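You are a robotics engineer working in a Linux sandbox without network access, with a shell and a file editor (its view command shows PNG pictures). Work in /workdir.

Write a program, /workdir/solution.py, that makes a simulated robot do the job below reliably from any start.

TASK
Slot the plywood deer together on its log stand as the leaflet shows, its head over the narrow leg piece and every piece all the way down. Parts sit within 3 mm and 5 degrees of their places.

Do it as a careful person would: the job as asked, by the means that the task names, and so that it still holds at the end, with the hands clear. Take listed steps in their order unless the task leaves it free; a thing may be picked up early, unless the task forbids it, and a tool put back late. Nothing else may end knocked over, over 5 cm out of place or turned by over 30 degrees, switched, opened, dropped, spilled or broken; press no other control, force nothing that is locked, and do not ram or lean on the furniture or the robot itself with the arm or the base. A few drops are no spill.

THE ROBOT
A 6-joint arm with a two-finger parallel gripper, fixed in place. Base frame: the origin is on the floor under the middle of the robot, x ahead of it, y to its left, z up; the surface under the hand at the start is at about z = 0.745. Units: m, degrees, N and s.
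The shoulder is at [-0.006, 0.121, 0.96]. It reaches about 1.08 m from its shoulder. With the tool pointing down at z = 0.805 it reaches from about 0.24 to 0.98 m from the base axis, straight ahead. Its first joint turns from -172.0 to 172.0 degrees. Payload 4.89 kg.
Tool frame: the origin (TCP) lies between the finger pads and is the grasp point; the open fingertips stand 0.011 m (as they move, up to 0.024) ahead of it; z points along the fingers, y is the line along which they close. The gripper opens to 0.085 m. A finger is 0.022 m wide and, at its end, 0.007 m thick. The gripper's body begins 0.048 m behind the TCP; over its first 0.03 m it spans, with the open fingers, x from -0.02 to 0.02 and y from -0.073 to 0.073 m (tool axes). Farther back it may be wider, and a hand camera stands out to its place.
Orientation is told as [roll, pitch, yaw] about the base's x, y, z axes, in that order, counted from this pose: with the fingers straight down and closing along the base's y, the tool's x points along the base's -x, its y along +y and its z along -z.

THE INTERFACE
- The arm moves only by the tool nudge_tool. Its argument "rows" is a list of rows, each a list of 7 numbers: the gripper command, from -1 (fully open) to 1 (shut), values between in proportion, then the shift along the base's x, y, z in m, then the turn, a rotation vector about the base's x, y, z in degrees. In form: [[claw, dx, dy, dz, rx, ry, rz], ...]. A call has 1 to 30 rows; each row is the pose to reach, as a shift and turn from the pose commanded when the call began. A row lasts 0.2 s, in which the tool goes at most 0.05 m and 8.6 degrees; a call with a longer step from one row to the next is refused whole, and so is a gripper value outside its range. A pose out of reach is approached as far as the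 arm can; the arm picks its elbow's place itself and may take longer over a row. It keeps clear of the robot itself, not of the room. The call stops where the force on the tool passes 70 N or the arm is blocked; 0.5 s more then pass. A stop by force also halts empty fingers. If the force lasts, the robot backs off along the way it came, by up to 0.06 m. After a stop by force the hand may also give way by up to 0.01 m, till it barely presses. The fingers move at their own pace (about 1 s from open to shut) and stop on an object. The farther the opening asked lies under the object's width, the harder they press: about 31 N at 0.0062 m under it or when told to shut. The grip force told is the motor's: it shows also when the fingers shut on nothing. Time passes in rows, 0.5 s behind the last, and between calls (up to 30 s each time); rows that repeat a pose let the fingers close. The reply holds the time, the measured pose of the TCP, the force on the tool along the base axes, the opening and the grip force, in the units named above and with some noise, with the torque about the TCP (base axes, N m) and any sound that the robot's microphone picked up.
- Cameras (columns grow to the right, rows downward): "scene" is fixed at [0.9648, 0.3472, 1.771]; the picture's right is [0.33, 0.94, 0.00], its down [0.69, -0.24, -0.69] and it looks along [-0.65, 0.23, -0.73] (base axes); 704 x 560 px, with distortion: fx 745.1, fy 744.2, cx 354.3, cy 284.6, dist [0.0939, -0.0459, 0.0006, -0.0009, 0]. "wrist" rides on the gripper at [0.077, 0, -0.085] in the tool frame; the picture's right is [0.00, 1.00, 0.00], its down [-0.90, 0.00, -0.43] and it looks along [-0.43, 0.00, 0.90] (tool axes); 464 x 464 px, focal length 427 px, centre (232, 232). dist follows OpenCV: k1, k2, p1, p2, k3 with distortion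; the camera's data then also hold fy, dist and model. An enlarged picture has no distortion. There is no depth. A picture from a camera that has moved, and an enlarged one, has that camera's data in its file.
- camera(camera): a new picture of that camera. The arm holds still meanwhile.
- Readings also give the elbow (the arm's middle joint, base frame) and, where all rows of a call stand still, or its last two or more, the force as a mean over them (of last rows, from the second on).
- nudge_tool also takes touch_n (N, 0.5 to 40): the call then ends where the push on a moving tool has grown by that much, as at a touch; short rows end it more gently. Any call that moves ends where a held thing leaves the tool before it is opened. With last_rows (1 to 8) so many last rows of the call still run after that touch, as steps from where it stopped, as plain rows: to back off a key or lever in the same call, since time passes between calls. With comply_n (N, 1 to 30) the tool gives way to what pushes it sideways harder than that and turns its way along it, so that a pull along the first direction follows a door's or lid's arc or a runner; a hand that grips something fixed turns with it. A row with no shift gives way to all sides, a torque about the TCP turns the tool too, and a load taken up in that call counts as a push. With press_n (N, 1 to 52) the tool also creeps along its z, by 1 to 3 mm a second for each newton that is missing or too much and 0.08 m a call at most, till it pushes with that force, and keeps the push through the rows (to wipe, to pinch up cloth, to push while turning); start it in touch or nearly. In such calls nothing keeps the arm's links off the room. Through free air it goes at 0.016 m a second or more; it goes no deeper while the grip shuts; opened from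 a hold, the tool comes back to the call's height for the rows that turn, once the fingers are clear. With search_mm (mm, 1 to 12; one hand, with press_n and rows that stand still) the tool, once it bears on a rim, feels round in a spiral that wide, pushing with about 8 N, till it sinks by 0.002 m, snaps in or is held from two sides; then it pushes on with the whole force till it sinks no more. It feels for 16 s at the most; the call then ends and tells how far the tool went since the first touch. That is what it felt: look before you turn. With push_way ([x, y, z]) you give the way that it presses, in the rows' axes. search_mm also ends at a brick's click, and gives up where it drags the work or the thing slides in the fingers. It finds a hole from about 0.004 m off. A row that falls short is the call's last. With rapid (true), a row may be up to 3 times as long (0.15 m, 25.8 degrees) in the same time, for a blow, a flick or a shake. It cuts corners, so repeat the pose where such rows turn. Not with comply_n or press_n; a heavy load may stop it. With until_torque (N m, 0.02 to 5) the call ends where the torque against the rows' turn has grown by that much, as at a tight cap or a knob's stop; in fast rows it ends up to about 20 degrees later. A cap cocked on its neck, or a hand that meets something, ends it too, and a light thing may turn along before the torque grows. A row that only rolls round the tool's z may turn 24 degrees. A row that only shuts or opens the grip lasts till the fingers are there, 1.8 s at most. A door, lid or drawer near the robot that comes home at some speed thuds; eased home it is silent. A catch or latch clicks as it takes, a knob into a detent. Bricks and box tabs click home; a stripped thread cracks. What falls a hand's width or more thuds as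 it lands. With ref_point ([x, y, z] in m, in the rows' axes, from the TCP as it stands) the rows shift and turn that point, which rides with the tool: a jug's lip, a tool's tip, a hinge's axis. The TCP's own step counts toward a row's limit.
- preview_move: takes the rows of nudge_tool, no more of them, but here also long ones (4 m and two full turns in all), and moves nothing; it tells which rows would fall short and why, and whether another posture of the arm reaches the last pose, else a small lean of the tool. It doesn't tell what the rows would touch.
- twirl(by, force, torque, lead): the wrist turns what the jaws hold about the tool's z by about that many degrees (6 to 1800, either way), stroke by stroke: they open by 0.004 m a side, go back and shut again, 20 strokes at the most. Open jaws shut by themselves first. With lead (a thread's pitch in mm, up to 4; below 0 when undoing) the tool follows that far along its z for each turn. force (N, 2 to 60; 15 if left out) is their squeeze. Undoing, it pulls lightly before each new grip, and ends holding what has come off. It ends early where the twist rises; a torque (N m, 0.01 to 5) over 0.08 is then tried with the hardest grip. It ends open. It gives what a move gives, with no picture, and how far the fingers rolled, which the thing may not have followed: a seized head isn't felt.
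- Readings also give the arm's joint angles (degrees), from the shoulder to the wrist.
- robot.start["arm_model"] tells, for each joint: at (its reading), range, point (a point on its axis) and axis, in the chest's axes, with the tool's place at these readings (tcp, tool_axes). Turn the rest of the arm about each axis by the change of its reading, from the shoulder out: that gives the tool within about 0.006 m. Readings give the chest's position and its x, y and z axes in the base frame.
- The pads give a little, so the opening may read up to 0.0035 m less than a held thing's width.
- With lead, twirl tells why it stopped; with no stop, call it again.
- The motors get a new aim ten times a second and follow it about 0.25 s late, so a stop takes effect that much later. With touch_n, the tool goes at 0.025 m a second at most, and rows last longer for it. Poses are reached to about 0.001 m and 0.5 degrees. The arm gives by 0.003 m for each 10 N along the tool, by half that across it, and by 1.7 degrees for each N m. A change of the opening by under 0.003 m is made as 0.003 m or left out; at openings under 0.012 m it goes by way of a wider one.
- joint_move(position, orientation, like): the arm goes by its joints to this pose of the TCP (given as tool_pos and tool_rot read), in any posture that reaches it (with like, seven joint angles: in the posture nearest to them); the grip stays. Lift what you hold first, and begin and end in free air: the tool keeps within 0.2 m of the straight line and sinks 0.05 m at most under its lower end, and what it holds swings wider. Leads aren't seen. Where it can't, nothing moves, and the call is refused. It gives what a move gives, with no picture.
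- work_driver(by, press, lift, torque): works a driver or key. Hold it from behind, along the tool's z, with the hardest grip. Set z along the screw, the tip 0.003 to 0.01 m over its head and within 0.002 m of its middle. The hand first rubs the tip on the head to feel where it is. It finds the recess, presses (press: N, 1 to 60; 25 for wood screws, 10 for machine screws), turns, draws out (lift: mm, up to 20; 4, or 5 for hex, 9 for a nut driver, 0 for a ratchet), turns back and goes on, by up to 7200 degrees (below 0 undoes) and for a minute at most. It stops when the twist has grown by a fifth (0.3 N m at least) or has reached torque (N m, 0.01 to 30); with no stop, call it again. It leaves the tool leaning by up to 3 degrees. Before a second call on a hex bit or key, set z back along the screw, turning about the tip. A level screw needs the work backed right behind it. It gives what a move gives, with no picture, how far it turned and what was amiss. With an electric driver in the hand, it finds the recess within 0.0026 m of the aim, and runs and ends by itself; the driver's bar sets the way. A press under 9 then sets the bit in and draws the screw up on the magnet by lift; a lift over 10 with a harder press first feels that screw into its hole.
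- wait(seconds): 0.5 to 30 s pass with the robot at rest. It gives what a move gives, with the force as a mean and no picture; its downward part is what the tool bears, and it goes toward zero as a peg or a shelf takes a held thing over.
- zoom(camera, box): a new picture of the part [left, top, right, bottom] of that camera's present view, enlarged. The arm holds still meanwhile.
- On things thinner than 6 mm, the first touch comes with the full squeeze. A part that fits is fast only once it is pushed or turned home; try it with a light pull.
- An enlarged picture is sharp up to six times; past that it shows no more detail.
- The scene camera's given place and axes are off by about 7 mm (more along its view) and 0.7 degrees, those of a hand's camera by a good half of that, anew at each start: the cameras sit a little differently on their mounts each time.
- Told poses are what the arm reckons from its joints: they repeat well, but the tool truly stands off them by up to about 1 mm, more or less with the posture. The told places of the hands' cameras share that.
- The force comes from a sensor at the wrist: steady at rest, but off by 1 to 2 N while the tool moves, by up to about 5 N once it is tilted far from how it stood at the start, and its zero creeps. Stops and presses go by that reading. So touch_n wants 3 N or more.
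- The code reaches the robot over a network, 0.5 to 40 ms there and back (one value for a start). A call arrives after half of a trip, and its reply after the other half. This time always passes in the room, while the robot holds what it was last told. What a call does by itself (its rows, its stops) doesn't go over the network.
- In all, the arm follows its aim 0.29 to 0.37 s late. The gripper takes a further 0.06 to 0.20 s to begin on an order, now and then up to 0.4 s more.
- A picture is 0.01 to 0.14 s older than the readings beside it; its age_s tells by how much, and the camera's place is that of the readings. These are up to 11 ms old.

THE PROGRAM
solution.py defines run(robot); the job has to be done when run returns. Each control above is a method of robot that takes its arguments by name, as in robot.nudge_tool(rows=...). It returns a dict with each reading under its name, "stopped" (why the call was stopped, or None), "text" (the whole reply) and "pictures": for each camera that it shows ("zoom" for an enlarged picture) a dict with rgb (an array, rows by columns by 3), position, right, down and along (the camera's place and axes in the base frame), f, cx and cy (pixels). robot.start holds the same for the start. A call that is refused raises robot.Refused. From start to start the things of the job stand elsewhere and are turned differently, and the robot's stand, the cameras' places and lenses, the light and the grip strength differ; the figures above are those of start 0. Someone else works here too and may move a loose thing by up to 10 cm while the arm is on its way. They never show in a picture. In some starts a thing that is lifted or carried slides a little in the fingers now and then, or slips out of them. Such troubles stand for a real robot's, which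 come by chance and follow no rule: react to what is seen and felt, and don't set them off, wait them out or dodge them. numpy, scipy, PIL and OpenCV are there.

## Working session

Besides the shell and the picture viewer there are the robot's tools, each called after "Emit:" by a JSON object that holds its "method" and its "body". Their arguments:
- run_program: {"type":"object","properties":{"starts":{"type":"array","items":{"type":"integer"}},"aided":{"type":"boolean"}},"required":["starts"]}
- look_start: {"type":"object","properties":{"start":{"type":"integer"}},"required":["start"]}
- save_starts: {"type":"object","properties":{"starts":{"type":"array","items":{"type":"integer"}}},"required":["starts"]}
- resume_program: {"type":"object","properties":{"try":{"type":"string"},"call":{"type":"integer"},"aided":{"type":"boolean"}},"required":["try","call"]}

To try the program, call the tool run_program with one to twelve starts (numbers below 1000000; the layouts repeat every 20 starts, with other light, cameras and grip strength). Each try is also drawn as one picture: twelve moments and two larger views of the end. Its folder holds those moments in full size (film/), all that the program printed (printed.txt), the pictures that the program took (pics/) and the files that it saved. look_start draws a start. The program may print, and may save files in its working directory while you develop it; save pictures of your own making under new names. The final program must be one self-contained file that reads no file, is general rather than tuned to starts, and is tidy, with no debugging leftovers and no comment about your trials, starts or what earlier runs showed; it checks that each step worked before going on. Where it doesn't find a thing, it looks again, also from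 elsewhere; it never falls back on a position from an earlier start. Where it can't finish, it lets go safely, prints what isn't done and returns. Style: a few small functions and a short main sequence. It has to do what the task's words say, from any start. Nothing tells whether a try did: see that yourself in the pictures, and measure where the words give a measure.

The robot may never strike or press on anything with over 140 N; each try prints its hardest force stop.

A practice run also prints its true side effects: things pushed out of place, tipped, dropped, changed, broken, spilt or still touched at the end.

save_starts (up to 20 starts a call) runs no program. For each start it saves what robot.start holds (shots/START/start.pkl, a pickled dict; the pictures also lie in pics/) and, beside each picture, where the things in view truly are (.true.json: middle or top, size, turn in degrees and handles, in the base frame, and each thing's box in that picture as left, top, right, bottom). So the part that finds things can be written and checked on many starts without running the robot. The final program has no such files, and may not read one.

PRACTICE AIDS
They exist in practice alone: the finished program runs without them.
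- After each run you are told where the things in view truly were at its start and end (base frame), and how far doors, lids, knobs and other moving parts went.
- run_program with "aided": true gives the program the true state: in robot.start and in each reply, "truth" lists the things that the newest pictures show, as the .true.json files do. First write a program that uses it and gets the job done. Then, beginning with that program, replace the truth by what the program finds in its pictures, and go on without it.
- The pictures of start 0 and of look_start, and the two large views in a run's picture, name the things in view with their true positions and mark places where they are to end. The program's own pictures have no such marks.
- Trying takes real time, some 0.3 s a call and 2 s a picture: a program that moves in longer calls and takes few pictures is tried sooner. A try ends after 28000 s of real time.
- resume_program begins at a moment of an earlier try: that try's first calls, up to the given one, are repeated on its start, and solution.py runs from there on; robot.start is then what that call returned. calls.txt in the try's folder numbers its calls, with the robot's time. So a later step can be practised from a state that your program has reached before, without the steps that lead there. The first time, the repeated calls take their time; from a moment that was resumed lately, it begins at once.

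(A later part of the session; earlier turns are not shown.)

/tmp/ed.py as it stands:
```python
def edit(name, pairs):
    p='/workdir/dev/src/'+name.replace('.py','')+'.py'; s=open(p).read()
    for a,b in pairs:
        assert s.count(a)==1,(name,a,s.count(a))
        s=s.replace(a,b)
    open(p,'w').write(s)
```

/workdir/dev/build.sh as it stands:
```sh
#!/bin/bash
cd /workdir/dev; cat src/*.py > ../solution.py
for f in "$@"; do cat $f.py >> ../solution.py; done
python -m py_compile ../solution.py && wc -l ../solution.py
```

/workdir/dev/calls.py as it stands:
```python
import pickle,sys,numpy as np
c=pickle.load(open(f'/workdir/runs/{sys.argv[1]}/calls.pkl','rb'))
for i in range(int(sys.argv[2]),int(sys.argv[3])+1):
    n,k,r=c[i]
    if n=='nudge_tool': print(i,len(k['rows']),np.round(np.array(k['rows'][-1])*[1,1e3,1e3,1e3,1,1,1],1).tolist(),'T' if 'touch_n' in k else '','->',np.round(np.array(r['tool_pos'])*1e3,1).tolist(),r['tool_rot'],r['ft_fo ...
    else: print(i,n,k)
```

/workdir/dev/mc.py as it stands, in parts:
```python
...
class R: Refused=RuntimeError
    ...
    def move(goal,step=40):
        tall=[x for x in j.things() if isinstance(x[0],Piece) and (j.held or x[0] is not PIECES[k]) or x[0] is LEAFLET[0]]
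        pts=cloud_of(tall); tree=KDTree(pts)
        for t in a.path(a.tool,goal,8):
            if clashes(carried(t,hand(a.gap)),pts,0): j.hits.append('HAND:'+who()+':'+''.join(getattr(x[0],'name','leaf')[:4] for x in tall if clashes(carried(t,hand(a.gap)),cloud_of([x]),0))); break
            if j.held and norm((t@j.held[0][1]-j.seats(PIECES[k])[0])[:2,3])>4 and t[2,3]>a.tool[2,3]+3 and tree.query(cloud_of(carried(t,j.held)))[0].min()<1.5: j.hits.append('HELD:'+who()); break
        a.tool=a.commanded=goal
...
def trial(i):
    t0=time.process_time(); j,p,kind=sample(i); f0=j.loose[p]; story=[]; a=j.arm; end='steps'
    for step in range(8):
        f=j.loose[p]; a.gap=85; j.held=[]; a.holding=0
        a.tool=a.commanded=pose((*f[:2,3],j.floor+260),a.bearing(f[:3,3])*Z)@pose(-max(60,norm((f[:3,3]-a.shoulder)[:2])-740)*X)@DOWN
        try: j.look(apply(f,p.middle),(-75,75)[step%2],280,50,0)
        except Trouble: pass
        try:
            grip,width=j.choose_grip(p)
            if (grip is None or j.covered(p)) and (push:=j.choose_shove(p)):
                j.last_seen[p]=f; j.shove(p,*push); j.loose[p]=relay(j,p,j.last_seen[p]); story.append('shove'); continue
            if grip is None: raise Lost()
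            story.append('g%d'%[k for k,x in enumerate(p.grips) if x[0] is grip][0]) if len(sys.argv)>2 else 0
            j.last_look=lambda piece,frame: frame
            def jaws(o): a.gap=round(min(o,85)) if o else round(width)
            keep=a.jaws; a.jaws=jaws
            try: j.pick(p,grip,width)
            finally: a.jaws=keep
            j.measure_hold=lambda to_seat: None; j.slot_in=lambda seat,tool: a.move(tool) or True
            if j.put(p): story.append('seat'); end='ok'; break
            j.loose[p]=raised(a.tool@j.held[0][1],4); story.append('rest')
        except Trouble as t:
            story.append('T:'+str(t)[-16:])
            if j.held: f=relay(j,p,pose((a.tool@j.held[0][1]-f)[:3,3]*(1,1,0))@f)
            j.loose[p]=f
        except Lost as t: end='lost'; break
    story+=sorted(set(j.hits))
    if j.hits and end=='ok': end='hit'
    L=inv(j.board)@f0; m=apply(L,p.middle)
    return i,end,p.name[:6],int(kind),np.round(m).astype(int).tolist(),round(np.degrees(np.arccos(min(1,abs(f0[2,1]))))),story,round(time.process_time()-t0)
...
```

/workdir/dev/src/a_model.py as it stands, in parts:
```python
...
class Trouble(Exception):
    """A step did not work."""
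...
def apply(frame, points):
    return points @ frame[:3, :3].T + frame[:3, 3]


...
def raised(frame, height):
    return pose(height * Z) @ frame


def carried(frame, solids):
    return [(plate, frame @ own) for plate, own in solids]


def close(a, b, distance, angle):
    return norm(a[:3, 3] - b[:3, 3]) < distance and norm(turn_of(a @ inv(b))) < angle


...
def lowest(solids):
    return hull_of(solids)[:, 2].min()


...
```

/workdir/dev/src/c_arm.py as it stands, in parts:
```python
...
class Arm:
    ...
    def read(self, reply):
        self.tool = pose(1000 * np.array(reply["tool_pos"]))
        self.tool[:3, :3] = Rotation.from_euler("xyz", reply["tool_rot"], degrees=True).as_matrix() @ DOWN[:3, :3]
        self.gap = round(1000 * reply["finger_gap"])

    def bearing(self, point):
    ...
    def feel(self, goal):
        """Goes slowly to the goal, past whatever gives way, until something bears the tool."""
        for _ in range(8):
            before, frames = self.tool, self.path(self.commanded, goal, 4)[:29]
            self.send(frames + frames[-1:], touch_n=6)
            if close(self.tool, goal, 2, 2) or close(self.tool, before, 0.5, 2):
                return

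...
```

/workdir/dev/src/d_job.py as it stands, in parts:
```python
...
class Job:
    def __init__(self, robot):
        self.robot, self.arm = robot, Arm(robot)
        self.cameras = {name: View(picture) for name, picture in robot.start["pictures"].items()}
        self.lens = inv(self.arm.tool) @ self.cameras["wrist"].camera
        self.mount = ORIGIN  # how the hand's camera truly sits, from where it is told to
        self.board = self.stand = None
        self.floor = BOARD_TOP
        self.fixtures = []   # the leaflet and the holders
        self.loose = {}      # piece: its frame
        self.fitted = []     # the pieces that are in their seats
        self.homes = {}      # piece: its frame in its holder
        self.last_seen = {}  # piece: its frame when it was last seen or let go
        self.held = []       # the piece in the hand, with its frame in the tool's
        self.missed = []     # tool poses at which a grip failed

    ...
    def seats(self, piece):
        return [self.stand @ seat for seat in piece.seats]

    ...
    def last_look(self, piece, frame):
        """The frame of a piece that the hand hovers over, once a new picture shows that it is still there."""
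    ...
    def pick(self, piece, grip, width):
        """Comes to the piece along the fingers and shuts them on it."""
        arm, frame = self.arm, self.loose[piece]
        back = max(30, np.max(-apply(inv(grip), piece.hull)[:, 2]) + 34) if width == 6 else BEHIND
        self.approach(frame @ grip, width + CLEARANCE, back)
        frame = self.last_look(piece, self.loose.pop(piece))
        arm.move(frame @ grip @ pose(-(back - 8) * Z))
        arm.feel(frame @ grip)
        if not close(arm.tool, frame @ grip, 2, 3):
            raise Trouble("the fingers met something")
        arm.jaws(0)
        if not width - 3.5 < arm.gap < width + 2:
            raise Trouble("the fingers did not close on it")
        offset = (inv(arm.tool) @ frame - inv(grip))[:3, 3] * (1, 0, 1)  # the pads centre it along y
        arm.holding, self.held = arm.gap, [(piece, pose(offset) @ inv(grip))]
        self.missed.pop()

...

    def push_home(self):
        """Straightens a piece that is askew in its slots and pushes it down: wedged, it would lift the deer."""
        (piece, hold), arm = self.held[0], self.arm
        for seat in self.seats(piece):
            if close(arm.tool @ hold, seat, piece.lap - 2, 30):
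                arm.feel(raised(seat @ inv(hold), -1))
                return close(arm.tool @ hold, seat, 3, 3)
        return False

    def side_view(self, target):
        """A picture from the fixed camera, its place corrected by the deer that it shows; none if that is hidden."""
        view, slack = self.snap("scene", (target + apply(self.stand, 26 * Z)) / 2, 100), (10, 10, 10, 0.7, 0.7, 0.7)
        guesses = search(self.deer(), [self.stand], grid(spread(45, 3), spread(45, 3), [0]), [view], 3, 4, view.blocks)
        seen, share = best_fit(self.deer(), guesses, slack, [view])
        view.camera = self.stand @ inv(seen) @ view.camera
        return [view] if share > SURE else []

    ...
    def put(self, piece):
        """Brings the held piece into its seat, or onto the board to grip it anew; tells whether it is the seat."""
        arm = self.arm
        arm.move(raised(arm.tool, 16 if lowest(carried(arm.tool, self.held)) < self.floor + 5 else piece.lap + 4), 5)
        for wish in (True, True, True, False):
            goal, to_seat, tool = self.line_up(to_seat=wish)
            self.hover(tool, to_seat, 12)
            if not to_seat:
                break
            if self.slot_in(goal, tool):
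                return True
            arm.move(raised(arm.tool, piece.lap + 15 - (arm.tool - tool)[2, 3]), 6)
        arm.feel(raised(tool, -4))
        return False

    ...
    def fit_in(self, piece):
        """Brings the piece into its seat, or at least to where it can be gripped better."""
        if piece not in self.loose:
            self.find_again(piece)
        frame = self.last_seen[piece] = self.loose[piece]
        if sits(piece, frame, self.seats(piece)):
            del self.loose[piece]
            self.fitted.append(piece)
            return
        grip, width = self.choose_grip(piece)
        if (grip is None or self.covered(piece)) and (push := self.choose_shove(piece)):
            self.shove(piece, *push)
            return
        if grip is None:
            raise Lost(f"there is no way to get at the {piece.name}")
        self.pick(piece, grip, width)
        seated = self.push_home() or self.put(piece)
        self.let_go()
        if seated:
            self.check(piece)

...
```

```bash
cd /workdir && (python dev/mc.py 400 > /tmp/mc.out 2>&1 &) ; python - <<'E'
import glob,re
for f in sorted(glob.glob('/workdir/runs/0[23]*/log.txt')):
    L=open(f).read().split('\n')
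    for i,l in enumerate(L):
        m=re.match(r'\[(\d+)\] push_home',l)
        if not m: continue
        nx=[x for x in L[i+1:] if x.startswith('[')][0]; n=int(re.match(r'\[(\d+)',nx)[1])
        if n>int(m[1]):
            after=[x for x in L[i+1:i+40] if 'TROUBLE' in x or 'find_again' in x or '] pick' in x][:1]
            print(f.split('/')[-2],l,'|',L[i-1].strip()[:75],'|',nx,'|',after)
E
```

```text
025_start52 [73] push_home | fit narrowx1 v1 0.82 (334.1 681.1 767.6 3.3 -3.3 90.4) d(0.4 0.1 0 0 0.1 0. | [76] check narrow leg piece | ['[81] pick wide leg piece']
026_start47 [158] push_home | fit wide lx1 v1 0.88 (316 685.1 773.5 12.4 -12.3 89.8) d(0.1 0.6 0 0 0.1 0) | [163] check wide leg piece | ['[168] pick body']
031_start81 [84] push_home | fit narrowx1 v1 0.78 (265.7 733.2 766.1 0 0 90.2) d(-0.3 0.3 0 0 -0.2 0.1) | [87] check narrow leg piece | ['[92] pick wide leg piece']
035_start99 [98] push_home | fit wide lx1 v1 0.65 (264.9 779.2 772.5 -8.9 5.2 88.8) d(-0.3 0.1 0 0 0 0) | [101] check wide leg piece | ['[106] pick body']
039_start310 [18] push_home | fit wide lx1 v1 0.87 (265.6 673.2 772.7 -12.5 -13.2 -89.2) d(0.1 -0.1 0 0 - | [26] put wide leg piece | []
```

```bash
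cd /workdir && sleep 420; cat /tmp/mc.out | cut -c1-200
```

```text
(no output)
```

```bash
cd /workdir && while pgrep -f dev/mc.py >/dev/null; do sleep 5; done; cat /tmp/mc.out | cut -c1-200
```

```text
8 hit wide l 2 [-83, -126, 1] 0 ['rest', 'seat', 'HAND:put/move:body'] 6
41 lost tail 1 [12, 31, 26] 0 ['shove', 'shove', 'shove', 'shove', 'shove', 'shove'] 32
119 lost tail 1 [-9, 53, 25] 0 [] 5
141 hit antler 2 [-136, 12, 6] 8 ['rest', 'seat', 'HAND:<lambd/move:body'] 3
147 lost tail 1 [-7, 64, 26] 0 [] 7
228 hit antler 1 [154, 11, 2] 0 ['seat', 'HAND:put/move:tail'] 1
262 lost tail 1 [14, 53, 26] 0 [] 7
293 hit antler 1 [38, 12, 25] 0 ['shove', 'rest', 'seat', 'HAND:<lambd/move:body'] 5
318 hit tail 1 [103, 28, 0] 0 ['shove', 'rest', 'seat', 'HAND:travel/move:antl'] 7
Counter({'ok': 391, 'hit': 5, 'lost': 4}) Counter({'seat': 396, 'rest': 231, 'shove': 41, 'HAND:<lambd/move:body': 2, 'HAND:put/move:body': 1, 'HAND:put/move:tail': 1, 'HAND:travel/move:antl': 1}) cpu
```

```bash
cd /workdir && cat > /tmp/e5.py <<'E'
exec(open('/tmp/ed.py').read())
s=open('/workdir/dev/src/d_job.py').read()
a=s.index('    def push_home'); b=s.index('    def side_view')
s=s[:a]+'''    def lift(self, piece):
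        """Lifts the held piece clear; if it is askew in its slots it is first turned upright, without going deeper."""
        arm, hold = self.arm, self.held[0][1]
        seat = next((seat for seat in self.seats(piece) if close(arm.tool @ hold, seat, piece.lap + 2, 30)), None)
        if seat is not None:
            rise = np.max(apply(inv(seat) @ arm.tool @ hold, piece.hull)[:, 2] - piece.hull[:, 2])
            arm.feel(raised(seat, rise) @ inv(hold))
        arm.move(raised(arm.tool, 16 if lowest(carried(arm.tool, self.held)) < self.floor + 5 else piece.lap + 4), 5)
        if seat is not None and arm.load > self.tare + 1.8:
            arm.feel(raised(seat, -1) @ inv(hold))
            raise Trouble("it is wedged in the stand")

'''+s[b:]
open('/workdir/dev/src/d_job.py','w').write(s)
edit('d_job',[
('''        arm.move(raised(arm.tool, 16 if lowest(carried(arm.tool, self.held)) < self.floor + 5 else piece.lap + 4), 5)
        for wish in''','''        for wish in'''),
('''        seated = self.push_home() or self.put(piece)
''','''        self.lift(piece)
        seated = self.put(piece)
'''),
('''        frame = self.last_look(piece, self.loose.pop(piece))
''','''        frame, self.tare = self.last_look(piece, self.loose.pop(piece)), arm.load
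'''),
('''        self.missed = [] ''','''        self.tare = 0        # what the empty hand seemed to bear
        self.missed = [] '''),
])
edit('c_arm',[('''        self.gap = round(1000 * reply["finger_gap"])
''','''        self.gap, self.load = round(1000 * reply["finger_gap"]), -reply["ft_force"][2]
''')])
s=open('/workdir/dev/mc.py').read()
s=s.replace("if j.put(p):","j.lift(p)\n            if j.put(p):"); open('/workdir/dev/mc.py','w').write(s)
s=open('/workdir/dev/harness.py').read()
s=s.replace("push_home","lift"); open('/workdir/dev/harness.py','w').write(s)
E
python /tmp/e5.py; python dev/mkresume.py 038_start310 9 'job.last_seen[WIDE] = job.seats(WIDE)[1]
globals()["MOST_STEPS"] = 3
job.todo = lambda: [p for p in PIECES[:2] if p not in job.fitted]
if arm.gap < 10: job.let_go()' && dev/build.sh harness resume
```

```text
1280 ../solution.py
```

Emit:
{"method": "resume_program", "body": {"try": "037_start310", "call": 89}}

```text
start 310: the program ran to its end; ended at 252 s after 33 calls; force stops 0; side effects: none; picture: runs/040_start310/film.png
truly, at the start (base frame, m): narrow leg piece middle [0.13, 0.615, 0.793], turned 0.0 degrees; wide leg piece middle [0.47, 0.72, 0.793], turned 0.0 degrees; deer body middle [0.1, 0.72, 0.791], turned 0.0 degrees; antler piece middle [0.535, 0.615, 0.784], turned 0.0 degrees; deer tail middle [0.44, 0.595, 0.773], turned 0.0 degrees
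truly, at the end (base frame, m): narrow leg piece middle [0.334, 0.679, 0.805], turned -90.0 degrees; wide leg piece middle [0.265, 0.679, 0.805], turned 90.0 degrees; deer body middle [0.099, 0.72, 0.791], turned 0.0 degrees; antler piece middle [0.535, 0.615, 0.784], turned 0.0 degrees; deer tail middle [0.44, 0.595, 0.773], turned 0.0 degrees; slotted log stand middle [0.3, 0.678, 0.767], turned 0.0 degrees; deer kit board middle [0.3, 0.645, 0.754], turned 0.0 degrees; deer leaflet middle [0.309, 0.937, 0.878], turned 3.0 degrees
cpu 5 calls 34
```

Emit:
{"method": "resume_program", "body": {"try": "037_start310", "call": 110}}

```text
start 310: the program ran to its end; ended at 297 s after 38 calls; force stops 0; side effects: none; picture: runs/041_start310/film.png
truly, at the start (base frame, m): narrow leg piece middle [0.13, 0.615, 0.793], turned 0.0 degrees; wide leg piece middle [0.47, 0.72, 0.793], turned 0.0 degrees; deer body middle [0.1, 0.72, 0.791], turned 0.0 degrees; antler piece middle [0.535, 0.615, 0.784], turned 0.0 degrees; deer tail middle [0.44, 0.595, 0.773], turned 0.0 degrees
truly, at the end (base frame, m): narrow leg piece middle [0.333, 0.677, 0.805], turned -91.0 degrees; wide leg piece middle [0.265, 0.678, 0.805], turned 89.0 degrees; deer body middle [0.099, 0.72, 0.791], turned 0.0 degrees; antler piece middle [0.535, 0.615, 0.784], turned 0.0 degrees; deer tail middle [0.44, 0.595, 0.773], turned 0.0 degrees; slotted log stand middle [0.299, 0.677, 0.767], turned -1.0 degrees; deer kit board middle [0.3, 0.645, 0.754], turned 0.0 degrees; deer leaflet middle [0.309, 0.937, 0.878], turned 3.0 degrees
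cpu 7 calls 39
```

```bash
cd /workdir && cut -c1-120 runs/040_start310/log.txt | sed -n 4,16p; python dev/calls.py 040_start310 15 21 | cut -c1-150; cut -c1-120 runs/041_start310/log.txt | sed -n 4,20p; python dev/calls.py 041_start310 16 27 | cut -c1-150; grep -n "body" runs/040_start310/log.txt | head -2
```

```text
[6] inspect wide leg piece
    fit wide lx1 v2 0.94 (265.1 673.2 772.9 -13.1 -12.7 -89.3) d(6.6 0 7.6 -0.1 -16.4 0.7)
    grip [0] 6 (265.3 689.9 829.7 118.5 118.6 -17.4)
[10] pick wide leg piece
    fit wide lx1 v1 0.91 (265.4 673.4 772.9 -12.7 -13.1 -89.1) d(0 0.2 0 0 -0.5 0.2)
[18] lift wide leg piece
[20] put wide leg piece
[22] measure_hold
    fit narrowx2 v1 0.78 (299.1 678.7 753.4 0 0 -0.5) d(-0.1 -0.7 0.1 0 0 0.1)
    fit narrowx2 v1 0.85 (303.6 670.6 758.3 -0.3 -0.1 -0.3) d(-1.4 -2.2 5 -0.3 -0.1 0.2)*
    fit wide lx1 v2 0.82 (265.3 679.3 800.7 0.5 -0.1 89.1) d(0.8 -0.1 0.3 0 -0.2 0.3)
    fit wide lx1 v2 0.82 (265.4 679.3 800.7 0.5 -0.1 89.1) d(0 0 0 0 -0.1 0.0)
[29] check wide leg piece
15 2 [0.5, -0.7, -1.9, -7.8, 0.0, -0.5, 0.2]  -> [264.8, 702.8, 873.0] [0.0, -16.3, -89.9] [-0.1, -1.5, 0.9] 20.1  []
16 19 [0.5, 0.3, -12.7, -43.1, -0.0, -0.1, 0.1] T -> [264.8, 690.5, 829.3] [0.0, -16.3, -89.9] [0.1, -0.3, 0.6] 20.1  []
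17 6 [1.0, 0.0, 0.0, 0.0, 0.0, 0.0, -0.0]  -> [265.0, 690.5, 829.3] [0.1, -16.3, -89.5] [1.1, -0.1, 0.7] 6.0  []
18 15 [1.0, 0.2, -10.0, 9.9, 16.4, 0.1, -0.9] T -> [265.5, 680.2, 839.8] [0.1, -0.2, -90.5] [-0.3, 0.0, -0.4] 6.0  []
19 7 [1.0, 0.2, -0.1, 18.3, -0.1, -0.1, 0.1]  -> [265.6, 680.0, 858.0] [0.1, -0.3, -90.5] [-1.1, -0.2, -0.7] 6.0  []
20 21 [1.0, -0.2, -0.5, 1.3, -0.0, 0.3, 100.8]  -> [265.5, 680.2, 859.2] [0.0, -0.1, 10.1] [-0.2, -0.4, 0.3] 6.0  []
21 19 [1.0, -0.2, -0.6, 1.1, 0.0, 0.1, 79.2]  -> [265.5, 679.2, 860.0] [0.2, -0.2, 89.4] [-0.4, 0.1, 0.4] 6.0  []
[9] inspect wide leg piece
    fit wide lx1 v2 0.94 (264 677.2 772.6 -8 -7.1 -90.3) d(0.8 -0.5 7.4 -0.5 -9.6 0.0)
    grip [0] 6 (264.7 687.1 831 123.1 121.9 -10.9)
[13] pick wide leg piece
    fit wide lx1 v1 0.77 (263.6 677.1 772.6 -8.1 -7 -90.9) d(-0.3 -0.1 0 0 0.1 -0.6)
[21] lift wide leg piece
[23] put wide leg piece
[25] measure_hold
    fit narrowx2 v1 0.74 (298 676.9 753.2 0 0 -1.1) d(-0.5 -0.8 0 0 0 -0.5)
    fit narrowx2 v1 0.87 (302.4 668.8 758.4 -0.3 -0.1 -1.0) d(-7.5 -5.3 5.1 -0.3 -0.2 0.1)
    fit wide lx1 v2 0.35 (264.3 677.3 801.3 -0.1 0.6 89.2) d(0.9 0.1 -0.1 -0.2 0.3 0.2)
    fit wide lx1 v2 0.80 (264.3 677.1 783.6 -0.1 0.6 89.1) d(0.1 0 -0.3 0 0 0.2)
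[28] measure_hold
    fit narrowx2 v1 0.78 (298.1 677.1 753.3 0 0 -1.1) d(0.1 0.2 0.1 0 0 0)
    fit narrowx2 v1 0.88 (302.4 668.8 758.4 -0.3 -0.1 -1.0) d(-4.7 -2.4 5.1 -0.3 -0.1 0.1)
    fit wide lx1 v2 0.82 (264.7 677.2 801.9 -0.3 0 89.1) d(-0.2 -0.2 -0.2 0.1 -0.1 0)
    fit wide lx1 v2 0.83 (264.7 677.3 801.9 -0.2 -0.1 89.1) d(-3.9 0 2.2 0 3 0.0)*
16 6 [0.5, -0.5, 2.2, -1.0, -0.8, -0.9, -5.4]  -> [265.4, 695.5, 883.4] [-0.8, -9.7, -90.6] [0.0, -0.3, 0.6] 19.6  []
17 zoom {'camera': 'wrist', 'box': [105, 97, 383, 376]}
18 2 [0.5, -0.2, -1.3, -8.0, 0.0, -0.0, -0.6]  -> [265.1, 694.1, 875.5] [-0.4, -9.5, -91.1] [-0.1, -0.7, 0.6] 19.6  []
19 19 [0.5, -0.6, -7.4, -44.3, -0.0, 0.1, -0.0] T -> [264.7, 687.4, 830.9] [-0.4, -9.5, -91.1] [-0.3, -0.7, 1.1] 19.6  []
20 6 [1.0, 0.0, 0.0, 0.0, 0.0, -0.0, -0.0]  -> [265.0, 687.4, 831.1] [-0.7, -9.6, -91.0] [1.1, -0.7, 1.6] 6.0  []
21 10 [1.0, -0.1, -8.7, 5.6, 9.6, -0.7, 0.5] T -> [264.5, 678.8, 836.4] [-0.2, -0.2, -90.4] [-1.1, -0.7, 0.2] 6.0  []
22 7 [1.0, -0.0, 0.2, 17.9, -0.1, 0.1, 0.1]  -> [264.6, 678.9, 853.9] [-0.1, -0.2, -90.4] [-0.4, -0.5, -0.8] 6.0  []
23 21 [1.0, 0.0, -0.7, 3.6, 0.3, 0.2, 100.7]  -> [264.2, 678.5, 858.0] [0.0, -0.2, 10.0] [0.1, -0.2, -0.1] 6.0  []
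24 19 [1.0, 0.1, -0.6, 2.7, 0.1, 0.0, 79.2]  -> [264.7, 678.1, 860.6] [0.1, 0.1, 89.4] [-0.2, -0.1, 0.4] 6.0  []
25 zoom {'camera': 'wrist', 'box': [36, 45, 455, 464]}
26 zoom {'camera': 'scene', 'box': [219, 289, 335, 406]}
27 6 [1.0, -0.6, 0.1, 17.6, 0.4, -0.3, -0.2]  -> [264.2, 677.6, 878.6] [-0.4, -0.1, 89.4] [-0.4, 0.2, 0.2] 6.0  []
```

```bash
cd /workdir; ls; wc -l dev/src/*.py; cat dev/build.sh
```

```text
__pycache__
dev
pics
runs
shots
solution.py
start0
  275 dev/src/a_model.py
  217 dev/src/b_vision.py
  101 dev/src/c_arm.py
  612 dev/src/d_job.py
 1205 total
#!/bin/bash
cd /workdir/dev; cat src/*.py > ../solution.py
for f in "$@"; do cat $f.py >> ../solution.py; done
python -m py_compile ../solution.py && wc -l ../solution.py
```

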